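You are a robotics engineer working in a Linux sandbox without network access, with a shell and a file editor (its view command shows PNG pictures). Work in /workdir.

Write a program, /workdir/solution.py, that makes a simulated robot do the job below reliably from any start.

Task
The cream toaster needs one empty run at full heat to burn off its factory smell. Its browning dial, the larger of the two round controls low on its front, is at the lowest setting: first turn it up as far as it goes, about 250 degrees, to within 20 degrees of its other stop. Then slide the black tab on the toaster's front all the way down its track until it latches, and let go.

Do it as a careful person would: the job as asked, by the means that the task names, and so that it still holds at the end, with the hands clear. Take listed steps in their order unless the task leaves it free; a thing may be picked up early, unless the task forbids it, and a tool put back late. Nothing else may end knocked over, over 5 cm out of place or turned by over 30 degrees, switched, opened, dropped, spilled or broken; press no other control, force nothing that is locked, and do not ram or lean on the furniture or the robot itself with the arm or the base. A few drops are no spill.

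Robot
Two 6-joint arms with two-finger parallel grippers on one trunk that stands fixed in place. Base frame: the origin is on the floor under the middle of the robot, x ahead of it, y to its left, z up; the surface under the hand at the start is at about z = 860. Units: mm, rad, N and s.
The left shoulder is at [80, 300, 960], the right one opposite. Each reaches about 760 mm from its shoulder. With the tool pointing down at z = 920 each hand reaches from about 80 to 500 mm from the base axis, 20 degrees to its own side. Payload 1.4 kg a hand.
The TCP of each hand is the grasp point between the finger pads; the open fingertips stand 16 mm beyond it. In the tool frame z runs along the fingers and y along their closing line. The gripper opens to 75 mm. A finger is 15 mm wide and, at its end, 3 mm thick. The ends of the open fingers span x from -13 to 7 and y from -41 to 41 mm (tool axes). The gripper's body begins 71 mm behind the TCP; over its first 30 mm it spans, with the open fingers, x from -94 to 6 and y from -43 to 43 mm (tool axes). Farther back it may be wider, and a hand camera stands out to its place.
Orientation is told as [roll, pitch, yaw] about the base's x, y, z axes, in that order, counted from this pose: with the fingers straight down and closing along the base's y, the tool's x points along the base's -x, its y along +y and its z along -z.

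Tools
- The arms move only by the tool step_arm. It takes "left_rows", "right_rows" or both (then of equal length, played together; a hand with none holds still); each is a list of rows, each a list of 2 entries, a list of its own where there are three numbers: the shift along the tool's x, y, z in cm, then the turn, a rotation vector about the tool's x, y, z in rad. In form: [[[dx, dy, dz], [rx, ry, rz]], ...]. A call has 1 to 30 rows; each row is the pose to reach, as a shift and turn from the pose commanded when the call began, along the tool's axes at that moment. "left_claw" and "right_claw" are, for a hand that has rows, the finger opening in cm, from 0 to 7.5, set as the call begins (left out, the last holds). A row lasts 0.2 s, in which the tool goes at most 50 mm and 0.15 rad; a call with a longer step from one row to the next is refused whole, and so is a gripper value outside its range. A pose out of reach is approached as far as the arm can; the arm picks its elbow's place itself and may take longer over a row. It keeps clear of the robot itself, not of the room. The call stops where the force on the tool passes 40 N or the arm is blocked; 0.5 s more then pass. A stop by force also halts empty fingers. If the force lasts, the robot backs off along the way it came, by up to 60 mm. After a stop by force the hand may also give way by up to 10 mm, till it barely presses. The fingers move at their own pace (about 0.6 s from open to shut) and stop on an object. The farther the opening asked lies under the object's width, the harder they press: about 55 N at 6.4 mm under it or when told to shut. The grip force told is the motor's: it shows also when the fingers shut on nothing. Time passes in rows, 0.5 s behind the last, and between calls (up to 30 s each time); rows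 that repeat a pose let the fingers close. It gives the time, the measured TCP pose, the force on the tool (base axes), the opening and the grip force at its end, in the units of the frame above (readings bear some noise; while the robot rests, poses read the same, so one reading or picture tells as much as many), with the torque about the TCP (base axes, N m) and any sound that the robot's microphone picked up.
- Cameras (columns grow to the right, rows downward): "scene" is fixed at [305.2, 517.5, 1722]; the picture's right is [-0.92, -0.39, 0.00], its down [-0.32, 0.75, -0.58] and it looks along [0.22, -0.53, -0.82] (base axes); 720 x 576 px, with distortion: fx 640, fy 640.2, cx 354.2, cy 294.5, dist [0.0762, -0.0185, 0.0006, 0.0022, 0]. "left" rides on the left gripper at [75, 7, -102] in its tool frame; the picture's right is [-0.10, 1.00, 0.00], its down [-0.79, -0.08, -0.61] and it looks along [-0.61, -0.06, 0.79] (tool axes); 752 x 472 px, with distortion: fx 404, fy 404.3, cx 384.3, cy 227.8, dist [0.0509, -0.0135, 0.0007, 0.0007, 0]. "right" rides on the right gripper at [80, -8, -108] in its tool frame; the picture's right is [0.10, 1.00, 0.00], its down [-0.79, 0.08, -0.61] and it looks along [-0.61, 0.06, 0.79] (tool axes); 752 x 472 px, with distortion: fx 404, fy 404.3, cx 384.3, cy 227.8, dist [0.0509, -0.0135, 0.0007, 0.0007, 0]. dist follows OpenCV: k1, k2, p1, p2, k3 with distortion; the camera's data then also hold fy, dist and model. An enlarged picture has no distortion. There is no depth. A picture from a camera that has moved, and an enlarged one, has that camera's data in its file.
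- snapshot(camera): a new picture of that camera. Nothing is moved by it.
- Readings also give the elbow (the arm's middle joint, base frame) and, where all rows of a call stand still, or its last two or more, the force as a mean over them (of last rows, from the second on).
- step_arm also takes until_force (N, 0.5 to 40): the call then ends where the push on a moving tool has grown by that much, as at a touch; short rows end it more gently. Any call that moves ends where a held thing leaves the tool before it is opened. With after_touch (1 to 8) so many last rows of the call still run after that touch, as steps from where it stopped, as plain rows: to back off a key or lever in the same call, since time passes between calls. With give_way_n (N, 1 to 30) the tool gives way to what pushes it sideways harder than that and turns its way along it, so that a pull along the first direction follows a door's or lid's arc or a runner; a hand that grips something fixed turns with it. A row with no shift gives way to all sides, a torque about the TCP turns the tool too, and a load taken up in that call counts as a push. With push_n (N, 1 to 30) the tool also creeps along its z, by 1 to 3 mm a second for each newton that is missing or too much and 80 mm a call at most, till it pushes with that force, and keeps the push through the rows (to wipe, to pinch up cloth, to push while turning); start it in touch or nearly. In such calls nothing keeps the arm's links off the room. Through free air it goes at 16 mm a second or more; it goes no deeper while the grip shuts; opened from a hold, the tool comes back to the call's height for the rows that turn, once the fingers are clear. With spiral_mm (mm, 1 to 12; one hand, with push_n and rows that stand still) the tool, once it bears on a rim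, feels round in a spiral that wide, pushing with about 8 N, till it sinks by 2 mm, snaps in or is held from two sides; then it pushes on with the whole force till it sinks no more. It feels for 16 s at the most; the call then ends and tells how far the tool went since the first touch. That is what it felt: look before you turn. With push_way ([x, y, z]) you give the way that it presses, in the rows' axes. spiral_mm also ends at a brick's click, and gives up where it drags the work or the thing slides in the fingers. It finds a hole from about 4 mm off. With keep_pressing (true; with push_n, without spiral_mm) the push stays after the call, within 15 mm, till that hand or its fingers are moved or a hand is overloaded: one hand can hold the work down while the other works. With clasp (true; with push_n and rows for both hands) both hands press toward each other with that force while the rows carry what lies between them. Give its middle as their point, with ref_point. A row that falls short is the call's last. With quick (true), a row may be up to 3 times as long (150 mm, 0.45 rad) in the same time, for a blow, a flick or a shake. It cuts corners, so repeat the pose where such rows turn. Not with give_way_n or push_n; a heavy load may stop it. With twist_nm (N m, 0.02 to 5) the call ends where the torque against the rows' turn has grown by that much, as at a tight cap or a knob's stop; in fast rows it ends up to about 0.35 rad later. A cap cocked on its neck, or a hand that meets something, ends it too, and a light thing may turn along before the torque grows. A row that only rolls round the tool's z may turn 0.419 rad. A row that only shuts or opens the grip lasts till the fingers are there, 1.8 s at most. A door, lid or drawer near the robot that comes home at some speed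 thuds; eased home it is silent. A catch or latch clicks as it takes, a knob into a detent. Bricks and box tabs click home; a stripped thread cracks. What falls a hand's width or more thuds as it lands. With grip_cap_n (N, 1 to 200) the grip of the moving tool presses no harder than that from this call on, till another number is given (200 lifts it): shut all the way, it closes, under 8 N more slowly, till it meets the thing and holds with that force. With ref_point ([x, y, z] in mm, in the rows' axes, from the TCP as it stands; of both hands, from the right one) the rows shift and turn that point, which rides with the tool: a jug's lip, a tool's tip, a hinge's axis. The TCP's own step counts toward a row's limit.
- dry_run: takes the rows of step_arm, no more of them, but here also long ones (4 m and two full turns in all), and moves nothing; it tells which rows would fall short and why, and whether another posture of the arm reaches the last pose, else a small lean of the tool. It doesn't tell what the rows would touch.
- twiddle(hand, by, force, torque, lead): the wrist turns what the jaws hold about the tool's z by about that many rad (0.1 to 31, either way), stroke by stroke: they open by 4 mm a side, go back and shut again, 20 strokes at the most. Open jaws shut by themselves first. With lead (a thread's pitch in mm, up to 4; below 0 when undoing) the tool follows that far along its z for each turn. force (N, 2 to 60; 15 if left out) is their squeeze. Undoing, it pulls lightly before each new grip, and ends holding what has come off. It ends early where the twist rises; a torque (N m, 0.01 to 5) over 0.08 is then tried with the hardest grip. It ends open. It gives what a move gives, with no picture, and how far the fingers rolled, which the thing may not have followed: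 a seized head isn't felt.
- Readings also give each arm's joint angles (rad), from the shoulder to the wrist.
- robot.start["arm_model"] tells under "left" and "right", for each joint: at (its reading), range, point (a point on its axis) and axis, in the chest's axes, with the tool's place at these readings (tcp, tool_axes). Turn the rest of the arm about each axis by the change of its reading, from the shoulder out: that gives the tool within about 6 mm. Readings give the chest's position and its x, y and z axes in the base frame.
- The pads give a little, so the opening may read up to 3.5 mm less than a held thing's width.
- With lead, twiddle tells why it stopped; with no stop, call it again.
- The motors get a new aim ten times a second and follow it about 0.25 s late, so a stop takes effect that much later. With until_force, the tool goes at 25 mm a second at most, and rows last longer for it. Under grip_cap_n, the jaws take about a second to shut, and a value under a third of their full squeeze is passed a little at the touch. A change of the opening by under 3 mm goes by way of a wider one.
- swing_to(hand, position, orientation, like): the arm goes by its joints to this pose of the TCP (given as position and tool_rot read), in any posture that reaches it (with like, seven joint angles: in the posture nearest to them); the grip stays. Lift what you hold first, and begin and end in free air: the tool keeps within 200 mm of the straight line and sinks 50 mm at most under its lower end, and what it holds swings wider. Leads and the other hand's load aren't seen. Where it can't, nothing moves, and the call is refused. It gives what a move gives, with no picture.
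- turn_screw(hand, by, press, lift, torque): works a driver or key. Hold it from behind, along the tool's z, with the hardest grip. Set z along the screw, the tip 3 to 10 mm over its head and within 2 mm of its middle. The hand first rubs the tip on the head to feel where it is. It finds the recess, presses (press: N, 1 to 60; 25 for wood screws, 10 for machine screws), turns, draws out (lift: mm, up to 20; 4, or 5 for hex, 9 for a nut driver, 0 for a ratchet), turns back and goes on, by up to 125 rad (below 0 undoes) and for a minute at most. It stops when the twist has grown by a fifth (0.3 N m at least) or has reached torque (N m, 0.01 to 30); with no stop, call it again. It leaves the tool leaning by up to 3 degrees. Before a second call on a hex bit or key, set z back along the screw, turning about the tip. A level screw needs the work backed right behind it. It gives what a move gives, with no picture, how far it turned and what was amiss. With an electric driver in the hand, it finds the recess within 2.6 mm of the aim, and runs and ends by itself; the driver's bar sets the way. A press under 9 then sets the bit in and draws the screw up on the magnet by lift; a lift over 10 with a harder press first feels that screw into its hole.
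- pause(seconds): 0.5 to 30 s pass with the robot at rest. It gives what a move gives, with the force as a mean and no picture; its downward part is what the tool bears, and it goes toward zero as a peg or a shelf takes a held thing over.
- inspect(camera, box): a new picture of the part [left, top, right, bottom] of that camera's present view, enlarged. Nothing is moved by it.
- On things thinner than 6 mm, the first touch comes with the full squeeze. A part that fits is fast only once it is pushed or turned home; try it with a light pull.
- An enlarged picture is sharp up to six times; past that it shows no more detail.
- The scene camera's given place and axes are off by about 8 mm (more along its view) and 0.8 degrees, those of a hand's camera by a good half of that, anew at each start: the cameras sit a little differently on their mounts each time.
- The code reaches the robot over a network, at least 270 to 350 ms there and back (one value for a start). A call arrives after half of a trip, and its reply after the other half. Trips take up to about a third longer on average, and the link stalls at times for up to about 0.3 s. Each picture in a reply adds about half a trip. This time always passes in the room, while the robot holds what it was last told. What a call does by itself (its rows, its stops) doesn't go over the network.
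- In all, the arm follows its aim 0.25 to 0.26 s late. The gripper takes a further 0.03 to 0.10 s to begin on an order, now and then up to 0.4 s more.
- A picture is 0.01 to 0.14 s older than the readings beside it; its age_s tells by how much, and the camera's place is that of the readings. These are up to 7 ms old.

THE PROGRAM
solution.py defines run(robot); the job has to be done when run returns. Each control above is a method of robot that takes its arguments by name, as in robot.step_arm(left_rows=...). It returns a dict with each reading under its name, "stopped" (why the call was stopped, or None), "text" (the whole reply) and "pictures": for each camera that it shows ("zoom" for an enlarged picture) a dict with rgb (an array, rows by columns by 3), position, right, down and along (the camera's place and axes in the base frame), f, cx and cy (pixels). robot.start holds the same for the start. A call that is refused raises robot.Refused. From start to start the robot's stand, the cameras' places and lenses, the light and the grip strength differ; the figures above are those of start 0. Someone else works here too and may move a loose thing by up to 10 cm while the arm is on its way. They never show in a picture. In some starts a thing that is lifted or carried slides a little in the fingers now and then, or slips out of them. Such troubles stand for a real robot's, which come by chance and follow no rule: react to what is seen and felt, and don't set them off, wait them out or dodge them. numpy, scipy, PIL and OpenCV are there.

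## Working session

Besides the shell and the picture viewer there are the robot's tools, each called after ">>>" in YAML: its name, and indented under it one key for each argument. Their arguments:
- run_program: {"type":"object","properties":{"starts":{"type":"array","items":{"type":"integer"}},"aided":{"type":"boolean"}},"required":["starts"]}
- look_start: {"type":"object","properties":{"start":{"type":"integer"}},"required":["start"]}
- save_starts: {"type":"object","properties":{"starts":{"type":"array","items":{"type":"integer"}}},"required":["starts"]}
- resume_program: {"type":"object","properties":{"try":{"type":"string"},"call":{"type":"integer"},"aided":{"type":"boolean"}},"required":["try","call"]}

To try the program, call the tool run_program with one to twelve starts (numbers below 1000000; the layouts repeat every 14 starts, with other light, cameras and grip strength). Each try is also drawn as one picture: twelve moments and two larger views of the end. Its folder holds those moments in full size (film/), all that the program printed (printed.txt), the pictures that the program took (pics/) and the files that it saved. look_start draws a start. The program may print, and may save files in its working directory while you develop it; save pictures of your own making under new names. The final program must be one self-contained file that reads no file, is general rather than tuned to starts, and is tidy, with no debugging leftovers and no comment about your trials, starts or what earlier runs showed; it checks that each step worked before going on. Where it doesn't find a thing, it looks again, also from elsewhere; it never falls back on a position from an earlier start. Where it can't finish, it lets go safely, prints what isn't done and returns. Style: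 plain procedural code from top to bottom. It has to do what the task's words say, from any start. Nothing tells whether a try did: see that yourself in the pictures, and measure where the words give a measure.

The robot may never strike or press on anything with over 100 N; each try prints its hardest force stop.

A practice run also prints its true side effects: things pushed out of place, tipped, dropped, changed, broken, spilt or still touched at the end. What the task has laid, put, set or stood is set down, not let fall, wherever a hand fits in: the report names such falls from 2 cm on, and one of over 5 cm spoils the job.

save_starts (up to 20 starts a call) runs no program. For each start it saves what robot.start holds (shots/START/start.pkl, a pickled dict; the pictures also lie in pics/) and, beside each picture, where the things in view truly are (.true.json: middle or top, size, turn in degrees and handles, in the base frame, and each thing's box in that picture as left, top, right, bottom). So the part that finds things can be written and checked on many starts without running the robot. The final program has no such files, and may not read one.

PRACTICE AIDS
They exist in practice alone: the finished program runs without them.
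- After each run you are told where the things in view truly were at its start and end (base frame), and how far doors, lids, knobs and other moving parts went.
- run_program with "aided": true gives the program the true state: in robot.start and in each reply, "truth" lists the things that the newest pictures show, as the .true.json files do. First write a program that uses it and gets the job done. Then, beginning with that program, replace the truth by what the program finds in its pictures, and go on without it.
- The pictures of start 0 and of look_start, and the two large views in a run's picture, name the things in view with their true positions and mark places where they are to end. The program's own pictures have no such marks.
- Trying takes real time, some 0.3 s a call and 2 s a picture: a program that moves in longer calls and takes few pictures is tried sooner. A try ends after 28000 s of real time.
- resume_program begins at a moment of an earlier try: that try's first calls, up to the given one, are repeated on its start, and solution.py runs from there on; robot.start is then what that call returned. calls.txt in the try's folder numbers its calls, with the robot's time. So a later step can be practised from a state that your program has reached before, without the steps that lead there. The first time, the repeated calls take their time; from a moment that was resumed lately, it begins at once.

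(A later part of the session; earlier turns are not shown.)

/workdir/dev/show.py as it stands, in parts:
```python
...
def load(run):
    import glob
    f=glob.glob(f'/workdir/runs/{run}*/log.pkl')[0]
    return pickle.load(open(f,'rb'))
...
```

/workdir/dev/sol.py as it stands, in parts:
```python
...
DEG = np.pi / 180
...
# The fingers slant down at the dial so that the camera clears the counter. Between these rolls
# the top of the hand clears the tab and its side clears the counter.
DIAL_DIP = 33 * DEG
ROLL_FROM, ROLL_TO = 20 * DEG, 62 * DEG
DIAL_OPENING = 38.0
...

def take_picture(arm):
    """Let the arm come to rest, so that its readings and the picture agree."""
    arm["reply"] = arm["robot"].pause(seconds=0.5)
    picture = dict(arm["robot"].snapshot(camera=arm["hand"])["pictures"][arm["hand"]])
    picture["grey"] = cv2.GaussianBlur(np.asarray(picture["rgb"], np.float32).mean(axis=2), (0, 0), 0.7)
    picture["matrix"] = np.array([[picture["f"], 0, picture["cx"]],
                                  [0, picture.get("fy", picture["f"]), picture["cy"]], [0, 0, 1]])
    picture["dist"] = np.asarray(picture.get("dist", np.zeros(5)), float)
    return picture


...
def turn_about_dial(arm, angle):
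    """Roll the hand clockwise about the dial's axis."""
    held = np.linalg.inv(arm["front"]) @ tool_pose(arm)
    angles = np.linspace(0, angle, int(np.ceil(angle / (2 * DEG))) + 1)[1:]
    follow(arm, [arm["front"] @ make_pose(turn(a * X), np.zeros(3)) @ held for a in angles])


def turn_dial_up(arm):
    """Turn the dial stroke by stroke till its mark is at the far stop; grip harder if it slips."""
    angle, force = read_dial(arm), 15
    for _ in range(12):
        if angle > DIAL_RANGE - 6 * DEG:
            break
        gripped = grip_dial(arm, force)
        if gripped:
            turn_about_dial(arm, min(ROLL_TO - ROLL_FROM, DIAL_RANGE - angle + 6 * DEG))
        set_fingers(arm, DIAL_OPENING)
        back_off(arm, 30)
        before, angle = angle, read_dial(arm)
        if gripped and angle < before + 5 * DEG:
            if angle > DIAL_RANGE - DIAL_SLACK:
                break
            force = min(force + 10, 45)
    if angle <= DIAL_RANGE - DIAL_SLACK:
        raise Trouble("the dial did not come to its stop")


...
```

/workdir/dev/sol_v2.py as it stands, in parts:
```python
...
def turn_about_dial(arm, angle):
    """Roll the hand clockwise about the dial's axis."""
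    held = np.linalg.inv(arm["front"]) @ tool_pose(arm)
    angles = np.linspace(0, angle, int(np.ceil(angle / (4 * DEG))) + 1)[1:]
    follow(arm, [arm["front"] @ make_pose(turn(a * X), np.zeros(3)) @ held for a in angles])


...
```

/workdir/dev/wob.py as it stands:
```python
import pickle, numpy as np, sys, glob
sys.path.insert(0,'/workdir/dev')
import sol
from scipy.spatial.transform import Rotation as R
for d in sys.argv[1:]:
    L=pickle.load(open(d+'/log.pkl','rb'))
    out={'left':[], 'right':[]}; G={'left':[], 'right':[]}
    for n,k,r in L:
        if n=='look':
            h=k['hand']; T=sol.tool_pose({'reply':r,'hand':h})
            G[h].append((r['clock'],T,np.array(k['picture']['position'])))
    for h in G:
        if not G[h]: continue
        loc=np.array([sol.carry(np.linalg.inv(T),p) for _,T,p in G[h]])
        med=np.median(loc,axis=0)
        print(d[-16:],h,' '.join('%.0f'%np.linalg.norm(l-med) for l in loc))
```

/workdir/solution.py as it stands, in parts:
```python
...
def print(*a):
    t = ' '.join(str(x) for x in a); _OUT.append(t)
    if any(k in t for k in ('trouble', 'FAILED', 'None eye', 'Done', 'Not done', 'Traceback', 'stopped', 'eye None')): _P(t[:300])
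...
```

```bash
cd /workdir && cut -c1-150 runs/014_start20417/full.txt | head -36; python dev/wob.py runs/014_start20417
```

```text
  eye [  78.2   -4.8 -103. ]
  t10 apex [-257.6  -75.5  124.6] dip 33.8 roll 1.4 yaw -1.8 cam 122 w 74.9 g 0 F [-2 -3 -2] ptr -2 true 0.0 -0.0 front [681.3  40.7 882.3] 28/28 15/1
  t15 apex [-106.2   23.9   44.1] dip 29.8 roll 2.1 yaw 1.9 cam 31 w 74.9 g 0 F [-6 -5  0] ptr 0 true 0.0 -0.0 front [685.   42.8 893. ] 42/44 23/23 9
  t19 apex [-53.8  -1.9  23.7] dip 32.3 roll 19.9 yaw 0.5 cam 16 w 38.2 g 0 F [-1  0  1] ptr 1 true 0.0 -0.0 front [685.   46.3 890.1] 52/53 30/30 0/0
The dial is at 1 degrees.
  t23 apex [-28.    0.2   6.1] dip 31.8 roll 19.5 yaw -0.9 cam -2 w 38.2 g 0 F [-5 -4 -1] ptr 0 true 0.0 -0.0 front [686.5  47.5 891. ] 52/60 34/34 0/
  t27 apex [-15.8   0.3  -1.8] dip 33.1 roll 19.5 yaw -0.4 cam -7 w 38.2 g 0 F [-6 -3 -1] ptr 0 true 0.0 -0.0 front [687.5  48.2 892. ] 63/64 36/36 0/
  t31 apex [-6.8 -1.1 -8.9] dip 33.6 roll 19.6 yaw -0.2 cam -13 w 38.2 g 0 F [-6 -3 -2] ptr 0 true 0.0 -0.0 front [689.2  49.4 892.9] 66/68 38/38 0/0 
  t35 apex [-1.7  1.5  8.9] dip 33.4 roll 19.3 yaw -0.4 cam 4 w 38.2 g 0 F [-6 -3  1] ptr -1 true 0.0 -0.0 front [685.1  45.4 891.3] 56/72 40/40 0/0 9
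  t41 apex [-51.8  -7.    0.9] dip 33.8 roll 19.5 yaw 0.1 cam -3 w 38.2 g 0 F [6 3 0] ptr 0 true 0.0 -0.0 front [685.4  50.6 891.2] 50/52 29/29 0/0 73
The dial is at 0 degrees.
  t45 apex [-30.    5.1   3.5] dip 32.4 roll 20.3 yaw 0.1 cam -4 w 38.2 g 0 F [-7 -4 -1] ptr 0 true 0.0 -0.0 front [687.6  47.6 891.5] 52/59 33/33 0/0
  t49 apex [-12.4  -0.9   3.6] dip 32.9 roll 20.8 yaw 0.6 cam -3 w 38.2 g 0 F [-3 -2  1] ptr -1 true 0.0 -0.0 front [687.3  47.9 891.7] 61/66 37/37 0/
  t53 apex [-5.2  0.4  0. ] dip 33.2 roll 20.2 yaw 0.4 cam -6 w 38.2 g 0 F [3 2 1] ptr 0 true 0.0 -0.0 front [689.2  49.  892.7] 66/69 39/39 0/0 95/98
  t57 apex [-4.9 -0.1 -0.6] dip 33.2 roll 20.1 yaw 0.2 cam -6 w 38.2 g 0 F [1 1 0] ptr 0 true 0.0 -0.0 front [689.6  49.2 892.8] 61/69 39/39 0/0 92/95
  t72 apex [-46.6  -1.4  17.4] dip 32.8 roll 20.4 yaw -0.2 cam 11 w 38.2 g 0 F [-6 -3 -1] ptr 42 true 41.5 -0.0 front [684.7  49.5 890.6] 53/55 31/31 
The dial is at 42 degrees.
  t76 apex [-29.8   4.8   6.4] dip 32.4 roll 20.5 yaw 0.0 cam -1 w 38.2 g 0 F [-7 -5  0] ptr 41 true 41.5 -0.0 front [687.4  47.4 891.3] 57/60 33/33 0
  t81 apex [-14.3  -1.3  -1.6] dip 33.0 roll 19.7 yaw -0.3 cam -7 w 38.2 g 0 F [-7 -4  1] ptr 41 true 41.5 -0.0 front [687.4  48.  891.9] 63/65 37/37 
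  t85 apex [-6.2 -1.3 -7. ] dip 33.7 roll 19.1 yaw -0.6 cam -11 w 38.2 g 0 F [-3 -1  1] ptr 41 true 41.5 -0.0 front [689.3  49.3 892.6] 66/68 39/39 0/
  t89 apex [-2.3  3.8 -3.3] dip 34.3 roll 20.4 yaw 0.9 cam -7 w 38.2 g 0 F [1 1 1] ptr 50 true 50.6 -0.0 front [685.3  45.9 892.6] 56/71 39/39 0/0 88/
  t95 apex [-53.2  -7.4  -2.3] dip 34.3 roll 18.4 yaw -0.7 cam -5 w 38.2 g 0 F [ 1  0 -3] ptr 50 true 50.5 -0.0 front [685.4  50.6 891.1] 46/52 29/29 
The dial is at 50 degrees.
  t98 apex [-31.    5.9   3.2] dip 32.3 roll 19.7 yaw -0.5 cam -4 w 38.2 g 0 F [-6 -3  0] ptr 50 true 50.5 -0.0 front [687.8  47.2 891.7] 54/59 33/33 
  t103 apex [-11.9  -2.3   2.8] dip 32.9 roll 21.3 yaw 1.3 cam -4 w 38.2 g 0 F [-7 -2  0] ptr 50 true 50.5 -0.0 front [687.4  47.8 891.6] 62/66 37/37 
  t107 apex [-4.9  0.1  0.8] dip 33.1 roll 20.5 yaw 0.5 cam -5 w 38.2 g 0 F [4 3 2] ptr 50 true 50.5 -0.0 front [688.8  48.7 892.6] 59/69 39/39 0/0 94
  t110 apex [-4.6 -0.5 -7.5] dip 33.9 roll 20.1 yaw 0.5 cam -11 w 38.2 g 0 F [2 0 0] ptr 50 true 50.5 -0.0 front [688.9  49.1 893.1] 63/69 39/39 0/0 8
  t116 apex [-48.9  -3.   -5.1] dip 34.4 roll 17.7 yaw -1.4 cam -7 w 38.2 g 0 F [-2 -1 -4] ptr 50 true 50.1 -0.0 front [685.6  50.4 891.5] 50/53 30/30
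The dial is at 50 degrees.
  t120 apex [-29.5   2.1   3.4] dip 32.7 roll 20.1 yaw -0.1 cam -3 w 38.2 g 0 F [-3 -2  0] ptr 50 true 50.1 -0.0 front [687.1  47.5 891.5] 55/60 33/33
  t124 apex [-12.9   3.    3.8] dip 32.4 roll 21.0 yaw 0.6 cam -4 w 38.2 g 0 F [-7 -3  0] ptr 49 true 50.1 -0.0 front [687.5  47.5 892. ] 63/66 37/37 
  t128 apex [-4.4 -1.4 -5.8] dip 33.5 roll 19.6 yaw -0.1 cam -11 w 38.2 g 0 F [3 2 0] ptr 50 true 50.1 -0.0 front [689.1  49.1 892.9] 63/69 39/39 0/0 
  t134 apex [-47.2  -1.4   0.6] dip 33.9 roll 18.4 yaw -1.0 cam -3 w 38.2 g 0 F [ 3  1 -1] ptr 50 true 50.2 -0.0 front [685.3  50.1 891.5] 48/54 30/30
The dial is at 50 degrees.
  t138 apex [-30.    4.2   3.2] dip 32.5 roll 20.3 yaw 0.2 cam -4 w 38.2 g 0 F [-6 -4  0] ptr 50 true 50.2 -0.0 front [687.5  47.5 891.4] 55/59 33/33 
  t143 apex [-12.8  -0.3   3.4] dip 32.5 roll 20.2 yaw 0.0 cam -4 w 38.2 g 0 F [-7 -4  0] ptr 49 true 50.2 -0.0 front [687.9  47.7 891.8] 63/66 37/37 
s/014_start20417 left 0 0 0 0 0 0 0 0
s/014_start20417 right 0 0 0 0 0 0 0 0 0 0 0 0 0 0 1 0 1 0 0 0 0 0 0 0 0 0 0 0 1 0 1 0 0 0 0 0 0 0 0 0 0 0 0 0 0 0 0 0 0
```

```bash
cd /workdir && cp dev/sol_v2.py solution.py; grep -c . runs/014_start20417/full.txt; grep "The dial" runs/014_start20417/full.txt | tr '\n' ' '; echo; cat dev/kin.py; cat dev/reach3.py; python - <<'E'
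import pickle, numpy as np, glob
for d in ['runs/014_start20417','runs/013_start20417']+sorted(glob.glob('runs/011_*')):
    L=pickle.load(open(d+'/log.pkl','rb'))
    q=np.array([r['right_joint angles'] for n,k,r in L if n=='step_arm' and 'right_rows' in k])
    p=np.array([r['right_position'] for n,k,r in L if n=='step_arm' and 'right_rows' in k])
    ql=np.array([r['left_joint angles'] for n,k,r in L if n=='step_arm' and 'left_rows' in k])
    print(d[-14:], 'min elbow R %.2f L %.2f'%(q[:,3].min(), ql[:,3].min()), 'max x',p[:,0].max(), 'q4 range',q[:,4].min(),q[:,4].max(),'q5',q[:,5].min(),q[:,5].max())
E
```

```text
94
The dial is at 1 degrees. The dial is at 0 degrees. The dial is at 42 degrees. The dial is at 50 degrees. The dial is at 50 degrees. The dial is at 50 degrees. The dial is at 101 degrees. The dial is at 151 degrees. The dial is at 188 degrees. The dial is at 229 degrees. The dial is at 250 degrees. 
import sys; sys.path.insert(0,'/workdir/dev')
from base import *
from scipy.optimize import least_squares
S0=pickle.load(open('/workdir/shots/0/start.pkl','rb'))
def fk(h,q,all=False,S=S0):
    m=S['arm_model'][h]; T=np.eye(4); Ts=[]
    for i in range(7):
        ax=np.array(m['axis'][i]); 
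        if np.linalg.norm(ax)>0.5:
            ax=ax/np.linalg.norm(ax); R=Rot.from_rotvec(ax*(q[i]-m['at'][i])).as_matrix(); p=np.array(m['point'][i])
            A=np.eye(4); A[:3,:3]=R; A[:3,3]=p-R@p; T=T@A
        Ts.append(T.copy())
    c=np.array(S['chest position'])
    p=T[:3,:3]@np.array(m['tcp'])+T[:3,3]+c
    R=T[:3,:3]@Rot.from_matrix(np.array(m['tool_axes']).T).as_matrix()
    if all: return p,R,[Ts[i][:3,:3]@np.array(m['point'][i])+Ts[i][:3,3]+c for i in range(7)]
    return p,R
def ik(h,p,R,q0=None):
    m=S0['arm_model'][h]; idx=[0,1,3,4,5,6]
    q0=np.array(m['at'] if q0 is None else q0,float); rg=np.array(m['range'])[idx]
    def f(x):
        q=np.zeros(7); q[idx]=x; a,B=fk(h,q); return np.r_[a-p,200*Rot.from_matrix(B@R.T).as_rotvec()]
    s=least_squares(f,np.clip(q0[idx],rg[:,0]+1e-3,rg[:,1]-1e-3),bounds=(rg[:,0],rg[:,1]))
    q=np.zeros(7); q[idx]=s.x
    return q,np.linalg.norm(s.fun)
if __name__=='__main__':
    print(fk('left',[0.616, 0.73, 0.0, 1.124, 0.592, 1.998, 0.468]))
    for h in ['left','right']:
      for d in [(622,0),(672,50)]:
        for dip in [20,30]:
          for roll in [-90,-60,-30,0,30,60,90]:
            q,e=ik(h,np.array([d[0]-8,d[1],903]),aim(dip,roll)); _,_,P=fk(h,q,True)
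            print(h,d,dip,roll,np.round(q,2),round(e,1),np.round([p[2] for p in P[3:]]))
from kin import *
import sol
from sol import DEG,hand_pose,make_pose,TIP_LOWER,TIP_UPPER
def dial(h,x,y,dip,rolls=(20,34,48,62)):
    F=make_pose(np.eye(3),[x,y,898]); q=None; worst=0; j4=9; j6=0; jump=0
    for roll in rolls:
        P=F@hand_pose([-3,0,0],dip*DEG,roll*DEG,point=TIP_UPPER); q0=q
        q,e=ik(h,P[:3,3],P[:3,:3],q); worst=max(worst,e); j4=min(j4,q[3]); j6=max(j6,abs(q[5]-1.571))
        if q0 is not None: jump=max(jump,np.abs(q-q0).max())
    return worst,j4,j6,jump
for h,dip in [('right',33),('right',30),('left',33),('left',30)]:
    print(h,dip,'cols y = -100..150')
    for x in [530,580,630,680,730,780]:
        print(x,' | '.join('e%3.0f J4 %.2f J6 %.2f d%.1f'%dial(h,x,y,dip) for y in [-100,-50,0,50,100,150]))
for h in ['left','right']:
    print('lever',h)
    for x in [530,580,630,680,730,780]:
        s=''
        for y in [-100,-50,0,50,100,150]:
            P=make_pose(np.eye(3),[x,y,898])@hand_pose([-12,30,137],22*DEG,point=TIP_LOWER); q,e=ik(h,P[:3,3],P[:3,:3]); s+='e%3.0f J4 %.2f | '%(e,q[3])
        print(x,s)
014_start20417 min elbow R 0.27 L 1.12 max x 672.3 q4 range -0.433 1.346 q5 1.464 2.217
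013_start20417 min elbow R 0.36 L 1.06 max x 668.9 q4 range -0.456 1.344 q5 1.415 2.218
011_start10858 min elbow R 0.68 L 1.08 max x 663.5 q4 range -0.569 1.344 q5 1.489 2.22
011_start11903 min elbow R 1.38 L 1.17 max x 612.6 q4 range -0.728 1.34 q5 1.33 2.204
/011_start2011 min elbow R 1.36 L 1.27 max x 612.6 q4 range -0.719 1.34 q5 1.354 2.211
/011_start3107 min elbow R 0.75 L 1.11 max x 662.0 q4 range -0.574 1.346 q5 1.445 2.21
/011_start4250 min elbow R 0.73 L 1.07 max x 663.5 q4 range -0.572 1.34 q5 1.473 2.208
/011_start5333 min elbow R 0.71 L 1.02 max x 661.9 q4 range -0.55 1.347 q5 1.445 2.208
/011_start6489 min elbow R 1.15 L 1.37 max x 613.5 q4 range -0.675 1.346 q5 1.48 2.246
/011_start7512 min elbow R 0.60 L 1.08 max x 663.4 q4 range -0.527 1.344 q5 1.47 2.215
/011_start8676 min elbow R 1.22 L 1.37 max x 611.4 q4 range -0.73 1.34 q5 1.499 2.239
/011_start9741 min elbow R 0.70 L 1.07 max x 659.3 q4 range -0.548 1.344 q5 1.475 2.243
```

```bash
cd /workdir && cp dev/sol_v2.py dev/sol.py && python - <<'E'
s=open('dev/sol.py').read()
def rep(a,b):
    global s
    assert s.count(a)==1,a
    s=s.replace(a,b)
rep('''def take_picture(arm):
    picture =''','''def take_picture(arm):
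    """Let the arm come to rest first, so that its readings and the picture agree."""
    arm["reply"] = arm["robot"].pause(seconds=0.5)
    picture =''')
rep('''int(np.ceil(angle / (4 * DEG)))''','''int(np.ceil(angle / (2 * DEG)))''')
rep('''# the top of the hand clears the tab and its side clears the counter.
DIAL_DIP = 33 * DEG
ROLL_FROM, ROLL_TO = 20 * DEG, 62 * DEG''','''# the top of the hand clears the tab, its side clears the counter and the right elbow stays bent.
DIAL_DIP = 33 * DEG
ROLL_FROM, ROLL_TO = 30 * DEG, 62 * DEG''')
rep("for _ in range(12):","for _ in range(16):")
open('dev/sol.py','w').write(s)
E
diff dev/sol_v2.py dev/sol.py; cat dev/sol.py dev/wrapq.py > solution.py
cat > dev/summ.py <<'E'
import pickle, numpy as np, sys, re
for d in sys.argv[1:]:
    L=pickle.load(open(d+'/log.pkl','rb')); t=open(d+'/full.txt').read()
    q=np.array([r['right_joint angles'] for n,k,r in L if n=='step_arm' and 'right_rows' in k])
    cams=[float(x) for x in re.findall(r' cam (-?\d+)',t)]
    print(d.split('/')[-1],'elbow %.2f'%q[:,3].min(),'cam %.0f'%min(cams),'failed looks',t.count('LOOK FAILED'),'|',' '.join(re.findall(r'The dial is at (-?\d+)',t)),'|',' '.join(re.findall(r'The tab is (-?\d+)',t)))
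E
```

```text
37c37
< # the top of the hand clears the tab and its side clears the counter.
---
> # the top of the hand clears the tab, its side clears the counter and the right elbow stays bent.
39c39
< ROLL_FROM, ROLL_TO = 20 * DEG, 62 * DEG
---
> ROLL_FROM, ROLL_TO = 30 * DEG, 62 * DEG
132a133,134
>     """Let the arm come to rest first, so that its readings and the picture agree."""
>     arm["reply"] = arm["robot"].pause(seconds=0.5)
509c511
<     angles = np.linspace(0, angle, int(np.ceil(angle / (4 * DEG))) + 1)[1:]
---
>     angles = np.linspace(0, angle, int(np.ceil(angle / (2 * DEG))) + 1)[1:]
516c518
<     for _ in range(12):
---
>     for _ in range(16):
```

>>> run_program:
  starts: [20417,7512,6489]
  aided: true

```text
start 20417: the program ran to its end; ended at 298 s after 205 calls; force stops 0; side effects: none; picture: runs/015_start20417/film.png
truly, at the start (base frame, mm): toaster browning dial middle [672.0, 50.0, 898.0], turned to 0.0 degrees (shut 0.0, open 250.0); toaster lever middle [781.0, 80.0, 986.0], slid to -0.0 (shut 0.0, open 76.0); kitchen scale tare button middle [684.0, 290.0, 879.0], slid to -0.0 (shut 0.0, open 2.0); cutlery drawer middle [628.0, -389.0, 691.0], slid to 0.0 (shut 0.0, open 420.0); toaster cancel button middle [675.0, 110.0, 898.0], slid to -0.0 (shut 0.0, open 2.0); small plate middle [747.0, -300.0, 876.0], turned -160.0 degrees; small plate middle [748.0, -300.0, 870.0], turned 180.0 degrees; tea drawer middle [627.0, 80.0, 691.0], slid to 0.0 (shut 0.0, open 420.0); kitchen scale middle [770.0, 345.0, 869.0], turned -90.0 degrees
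truly, at the end (base frame, mm): toaster browning dial middle [670.0, 48.0, 898.0], turned to 250.0 degrees (shut 0.0, open 250.0); toaster lever middle [779.0, 79.0, 911.0], slid to 75.4 (shut 0.0, open 76.0); kitchen scale tare button middle [684.0, 290.0, 879.0], slid to -0.0 (shut 0.0, open 2.0); toaster cancel button middle [673.0, 108.0, 898.0], slid to -0.0 (shut 0.0, open 2.0); small plate middle [747.0, -300.0, 876.0], turned -160.0 degrees; small plate middle [748.0, -300.0, 870.0], turned 180.0 degrees; cutlery drawer middle [628.0, -389.0, 691.0], slid to 0.0 (shut 0.0, open 420.0); kitchen scale middle [770.0, 345.0, 869.0], turned -90.0 degrees; tea drawer middle [627.0, 80.0, 691.0], slid to 0.0 (shut 0.0, open 420.0)
truly, parts that move: toaster browning dial turns from 0 (shut) to 250 (open) degrees: 0 at the start, 0 to 250 on the way, 250 at the end; toaster lever slides from 0 (shut) to 76 (open) mm: -0 at the start, -0 to 75.8 on the way, 75.4 at the end; kitchen scale tare button slides from 0 (shut) to 2 (open) mm: -0 at the start, -0 to -0 on the way, -0 at the end; cutlery drawer slides from 0 (shut) to 420 (open) mm: 0 at the start, 0 to 0 on the way, 0 at the end; toaster cancel button slides from 0 (shut) to 2 (open) mm: -0 at the start, -0 to -0 on the way, -0 at the end; tea drawer slides from 0 (shut) to 420 (open) mm: 0 at the start, 0 to 0 on the way, 0 at the end; cup drawer slides from 0 (shut) to 420 (open) mm: 0 at the start, 0 to 0 on the way, 0 at the end
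Done: the dial is at its highest setting and the lever is latched.

start 7512: the program ran to its end; ended at 277 s after 199 calls; force stops 0; side effects: none; picture: runs/015_start7512/film.png
truly, at the start (base frame, mm): toaster browning dial middle [672.0, 50.0, 898.0], turned to 0.0 degrees (shut 0.0, open 250.0); toaster lever middle [781.0, 80.0, 986.0], slid to -0.0 (shut 0.0, open 76.0); kitchen scale tare button middle [684.0, 290.0, 879.0], slid to -0.0 (shut 0.0, open 2.0); cutlery drawer middle [628.0, -389.0, 691.0], slid to 0.0 (shut 0.0, open 420.0); toaster cancel button middle [675.0, 110.0, 898.0], slid to -0.0 (shut 0.0, open 2.0); small plate middle [747.0, -300.0, 876.0], turned -160.0 degrees; small plate middle [748.0, -300.0, 870.0], turned 180.0 degrees; tea drawer middle [627.0, 80.0, 691.0], slid to 0.0 (shut 0.0, open 420.0); kitchen scale middle [770.0, 345.0, 869.0], turned -90.0 degrees
truly, at the end (base frame, mm): toaster browning dial middle [671.0, 49.0, 898.0], turned to 250.0 degrees (shut 0.0, open 250.0); toaster lever middle [780.0, 79.0, 911.0], slid to 75.4 (shut 0.0, open 76.0); kitchen scale tare button middle [684.0, 290.0, 879.0], slid to -0.0 (shut 0.0, open 2.0); toaster cancel button middle [674.0, 109.0, 898.0], slid to -0.0 (shut 0.0, open 2.0); small plate middle [747.0, -300.0, 876.0], turned -160.0 degrees; small plate middle [748.0, -300.0, 870.0], turned 180.0 degrees; cutlery drawer middle [628.0, -389.0, 691.0], slid to 0.0 (shut 0.0, open 420.0); kitchen scale middle [770.0, 345.0, 869.0], turned -90.0 degrees; tea drawer middle [627.0, 80.0, 691.0], slid to 0.0 (shut 0.0, open 420.0)
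truly, parts that move: toaster browning dial turns from 0 (shut) to 250 (open) degrees: 0 at the start, 0 to 250 on the way, 250 at the end; toaster lever slides from 0 (shut) to 76 (open) mm: -0 at the start, -0 to 76 on the way, 75.4 at the end; kitchen scale tare button slides from 0 (shut) to 2 (open) mm: -0 at the start, -0 to -0 on the way, -0 at the end; cutlery drawer slides from 0 (shut) to 420 (open) mm: 0 at the start, 0 to 0 on the way, 0 at the end; toaster cancel button slides from 0 (shut) to 2 (open) mm: -0 at the start, -0 to -0 on the way, -0 at the end; tea drawer slides from 0 (shut) to 420 (open) mm: 0 at the start, 0 to 0 on the way, 0 at the end; cup drawer slides from 0 (shut) to 420 (open) mm: 0 at the start, 0 to 0 on the way, 0 at the end
Done: the dial is at its highest setting and the lever is latched.

start 6489: the program ran to its end; ended at 275 s after 201 calls; force stops 0; side effects: none; picture: runs/015_start6489/film.png
truly, at the start (base frame, mm): toaster browning dial middle [622.0, 50.0, 898.0], turned to 0.0 degrees (shut 0.0, open 250.0); toaster lever middle [731.0, 80.0, 986.0], slid to -0.0 (shut 0.0, open 76.0); kitchen scale tare button middle [634.0, 290.0, 879.0], slid to -0.0 (shut 0.0, open 2.0); cutlery drawer middle [578.0, -389.0, 691.0], slid to 0.0 (shut 0.0, open 420.0); toaster cancel button middle [625.0, 110.0, 898.0], slid to -0.0 (shut 0.0, open 2.0); small plate middle [697.0, -300.0, 876.0], turned -160.0 degrees; small plate middle [698.0, -300.0, 870.0], turned 180.0 degrees; kitchen scale middle [720.0, 345.0, 869.0], turned -90.0 degrees; tea drawer middle [577.0, 80.0, 691.0], slid to 0.0 (shut 0.0, open 420.0); slice of bread middle [730.0, 566.0, 873.0]; bread plate middle [730.0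, 565.0, 870.0], turned 180.0 degrees; toaster middle [762.0, 80.0, 955.0], turned -90.0 degrees
truly, at the end (base frame, mm): toaster browning dial middle [621.0, 51.0, 898.0], turned to 250.0 degrees (shut 0.0, open 250.0); toaster lever middle [731.0, 81.0, 911.0], slid to 75.4 (shut 0.0, open 76.0); kitchen scale tare button middle [634.0, 290.0, 879.0], slid to -0.0 (shut 0.0, open 2.0); toaster cancel button middle [625.0, 111.0, 898.0], slid to -0.0 (shut 0.0, open 2.0); small plate middle [697.0, -300.0, 876.0], turned -160.0 degrees; small plate middle [698.0, -300.0, 870.0], turned 180.0 degrees; cutlery drawer middle [578.0, -389.0, 691.0], slid to 0.0 (shut 0.0, open 420.0); kitchen scale middle [720.0, 345.0, 869.0], turned -90.0 degrees; tea drawer middle [577.0, 80.0, 691.0], slid to 0.0 (shut 0.0, open 420.0); toaster middle [762.0, 81.0, 955.0], turned -90.0 degrees; slice of bread middle [730.0, 566.0, 873.0]; bread plate middle [730.0, 565.0, 870.0], turned 180.0 degrees
truly, parts that move: toaster browning dial turns from 0 (shut) to 250 (open) degrees: 0 at the start, 0 to 250 on the way, 250 at the end; toaster lever slides from 0 (shut) to 76 (open) mm: -0 at the start, -0 to 75.8 on the way, 75.4 at the end; kitchen scale tare button slides from 0 (shut) to 2 (open) mm: -0 at the start, -0 to -0 on the way, -0 at the end; cutlery drawer slides from 0 (shut) to 420 (open) mm: 0 at the start, 0 to 0 on the way, 0 at the end; toaster cancel button slides from 0 (shut) to 2 (open) mm: -0 at the start, -0 to -0 on the way, -0 at the end; tea drawer slides from 0 (shut) to 420 (open) mm: 0 at the start, 0 to 0 on the way, 0 at the end; cup drawer slides from 0 (shut) to 420 (open) mm: 0 at the start, 0 to 0 on the way, 0 at the end
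Done: the dial is at its highest setting and the lever is latched.
```

```bash
cd /workdir && cp dev/sol_v2.py solution.py; python dev/summ.py runs/015_*; python dev/wob.py runs/015_*; cut -c1-175 runs/015_start20417/full.txt | head -30
```

```text
015_start20417 elbow 0.73 cam -7 failed looks 0 | -1 32 64 101 135 166 201 232 249 | 0 75
015_start6489 elbow 1.16 cam -7 failed looks 0 | 1 31 66 102 137 165 201 230 249 | 0 76
015_start7512 elbow 0.81 cam -7 failed looks 0 | 0 32 67 102 134 166 202 233 249 | 0 75
s/015_start20417 left 0 0 0 0 0 0 0 0
s/015_start20417 right 0 0 0 0 0 0 0 0 0 0 0 0 0 0 0 0 0 0 0 0 0 0 0 0 0 0 0 0 0 0 0 0 0 0 0 0
ns/015_start6489 left 0 0 0 1 0 0 0 0
ns/015_start6489 right 0 0 1 0 0 0 0 0 0 0 1 0 0 0 0 0 0 0 0 0 0 0 0 0 0 0 0 1 0 0 0 0 0 0 0
ns/015_start7512 left 0 0 0 0 0 0 0 0
ns/015_start7512 right 1 1 0 0 0 0 0 1 0 0 0 0 1 0 0 0 0 0 0 0 0 0 0 0 0 1 0 0 0 0 0 0 0 0 0
  eye [  78.2   -4.8 -103. ]
  t10 apex [-256.7  -78.8  123.3] dip 33.6 roll 2.4 yaw -0.8 cam 120 w 74.9 g 0 F [-3 -4 -2] ptr -1 true 0.0 -0.0 front [680.8  40.9 882.2] 28/28 15/15 52/55 38/38 10/12
  t15 apex [-106.    25.    44.8] dip 29.9 roll 1.5 yaw 1.1 cam 32 w 74.9 g 0 F [-4 -3  0] ptr 0 true 0.0 -0.0 front [684.5  42.3 893.2] 44/44 23/23 91/93 61/61 47/51
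  t20 apex [-55.2  -3.4   9.2] dip 33.5 roll 27.9 yaw -1.2 cam 5 w 38.2 g 0 F [5 4 0] ptr -1 true 0.0 -0.0 front [685.6  47.7 890.2] 50/52 29/29 0/0 73/74 0/0
The dial is at -1 degrees.
  t23 apex [-28.4   0.9   6.2] dip 31.9 roll 29.5 yaw -0.7 cam -2 w 38.2 g 0 F [-5 -4  0] ptr 1 true 0.0 -0.0 front [687.   48.4 890.2] 54/60 34/34 0/0 84/87 0/0
  t26 apex [-15.4   0.7   0.9] dip 32.7 roll 29.6 yaw -0.7 cam -6 w 38.2 g 0 F [-7 -3  0] ptr 0 true 0.0 -0.0 front [687.5  48.6 891.1] 60/65 37/37 0/0 81/82 0/0
  t30 apex [-3.2 -1.5 -0.8] dip 33.1 roll 29.7 yaw -0.1 cam -7 w 38.2 g 0 F [-5 -2  1] ptr -1 true 0.0 -0.0 front [687.6  48.8 891.2] 57/70 40/40 0/0 87/89 0/0
  t45 apex [-50.5  -2.7  -0.2] dip 33.7 roll 29.2 yaw -1.1 cam -4 w 38.5 g 0 F [ 4  2 -2] ptr 32 true 32.9 -0.0 front [685.9  51.1 890.4] 48/53 30/30 0/0 69/72 0/0
The dial is at 32 degrees.
  t48 apex [-28.6   4.8   3.7] dip 32.3 roll 29.9 yaw -0.4 cam -4 w 38.5 g 0 F [-7 -4 -1] ptr 33 true 32.9 -0.0 front [688.2  48.1 890.6] 54/60 34/34 0/0 79/79 0/0
  t52 apex [-14.1  -0.8   3.2] dip 32.8 roll 31.0 yaw 0.8 cam -4 w 38.5 g 0 F [-6 -2  1] ptr 33 true 32.9 -0.0 front [687.6  48.4 890.9] 59/65 37/37 0/0 86/89 0/0
  t55 apex [-4.   1.1 -0.1] dip 33.2 roll 30.2 yaw 0.4 cam -6 w 38.5 g 0 F [-7 -3  0] ptr 32 true 32.9 -0.0 front [687.8  48.5 891.4] 57/70 39/39 0/0 86/88 0/0
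   text 62.0 ['heard: click'] None
  t69 apex [-51.   -4.3  -2. ] dip 33.9 roll 28.5 yaw -1.5 cam -5 w 38.5 g 0 F [ 0  0 -2] ptr 64 true 64.6 -0.0 front [686.1  51.3 890.4] 49/53 30/30 0/0 70/73 0/0
The dial is at 64 degrees.
  t73 apex [-29.9   5.3   2.4] dip 32.6 roll 29.9 yaw -0.4 cam -5 w 38.5 g 0 F [-6 -4  0] ptr 64 true 64.6 -0.0 front [687.9  48.2 890.5] 52/59 33/33 0/0 73/74 0/0
  t76 apex [-13.    0.2   2.3] dip 32.8 roll 30.7 yaw 0.9 cam -5 w 38.5 g 0 F [-7 -3  0] ptr 64 true 64.6 -0.0 front [687.6  48.6 890.9] 61/66 37/37 0/0 84/88 0/0
  t79 apex [-2.2 -1.7  1.7] dip 33.4 roll 30.5 yaw 0.7 cam -4 w 38.5 g 0 F [-7 -5  0] ptr 64 true 64.6 -0.0 front [687.4  48.9 891. ] 57/71 40/40 0/0 93/96 0/0
   text 88.0 ['heard: click'] None
  t93 apex [-50.5  -2.9   0.1] dip 33.7 roll 28.8 yaw -1.5 cam -4 w 38.5 g 0 F [ 2  1 -3] ptr 101 true 100.6 -0.0 front [685.7  50.8 890.6] 50/53 30/30 0/0 72/72 0/0
The dial is at 101 degrees.
  t97 apex [-29.1   5.6   4.2] dip 32.2 roll 30.0 yaw -0.5 cam -4 w 38.5 g 0 F [-6 -3  0] ptr 101 true 100.6 -0.0 front [687.9  47.7 890.6] 53/60 34/34 0/0 80/81 0/0
  t100 apex [-12.6  -0.2   1. ] dip 33.0 roll 30.9 yaw 1.0 cam -6 w 38.5 g 0 F [-7 -3  0] ptr 100 true 100.6 -0.0 front [687.3  48.2 890.9] 63/66 37/37 0/0 82/83 0/0
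  t104 apex [-5.2  0.2  1.5] dip 33.3 roll 30.5 yaw 0.7 cam -5 w 38.5 g 0 F [-6 -3  0] ptr 101 true 100.6 -0.0 front [687.1  48.1 891.2] 62/69 39/39 0/0 90/92 0/0
  t107 apex [-2.3  0.1  0.2] dip 33.4 roll 29.6 yaw -0.2 cam -5 w 38.5 g 0 F [-9 -4  0] ptr 100 true 100.5 -0.0 front [687.7  48.1 891.1] 55/71 40/40 0/0 90/92 0/0
  t121 apex [-50.6  -1.6  -0.3] dip 33.8 roll 28.7 yaw -1.5 cam -4 w 37.4 g 0 F [ 0  0 -2] ptr 135 true 134.2 -0.0 front [685.   49.8 890.4] 48/53 30/30 0/0 69/71 0/0
The dial is at 135 degrees.
  t125 apex [-29.7   4.5   4.7] dip 32.4 roll 29.9 yaw -0.4 cam -3 w 37.4 g 0 F [-6 -3  0] ptr 134 true 134.2 -0.0 front [687.3  46.9 890.7] 53/60 34/34 0/0 82/83 0/0
  t128 apex [-13.8  -1.5   2.4] dip 32.7 roll 30.7 yaw 0.9 cam -5 w 37.4 g 0 F [-8 -3  0] ptr 134 true 134.2 -0.0 front [686.9  47.3 890.8] 60/66 37/37 0/0 86/89 0/0
```

```bash
cd /workdir && cp dev/sol.py solution.py && grep -c "DEV ONLY" solution.py; awk 'length>120' solution.py; wc -l solution.py
```

```text
0
636 solution.py
```

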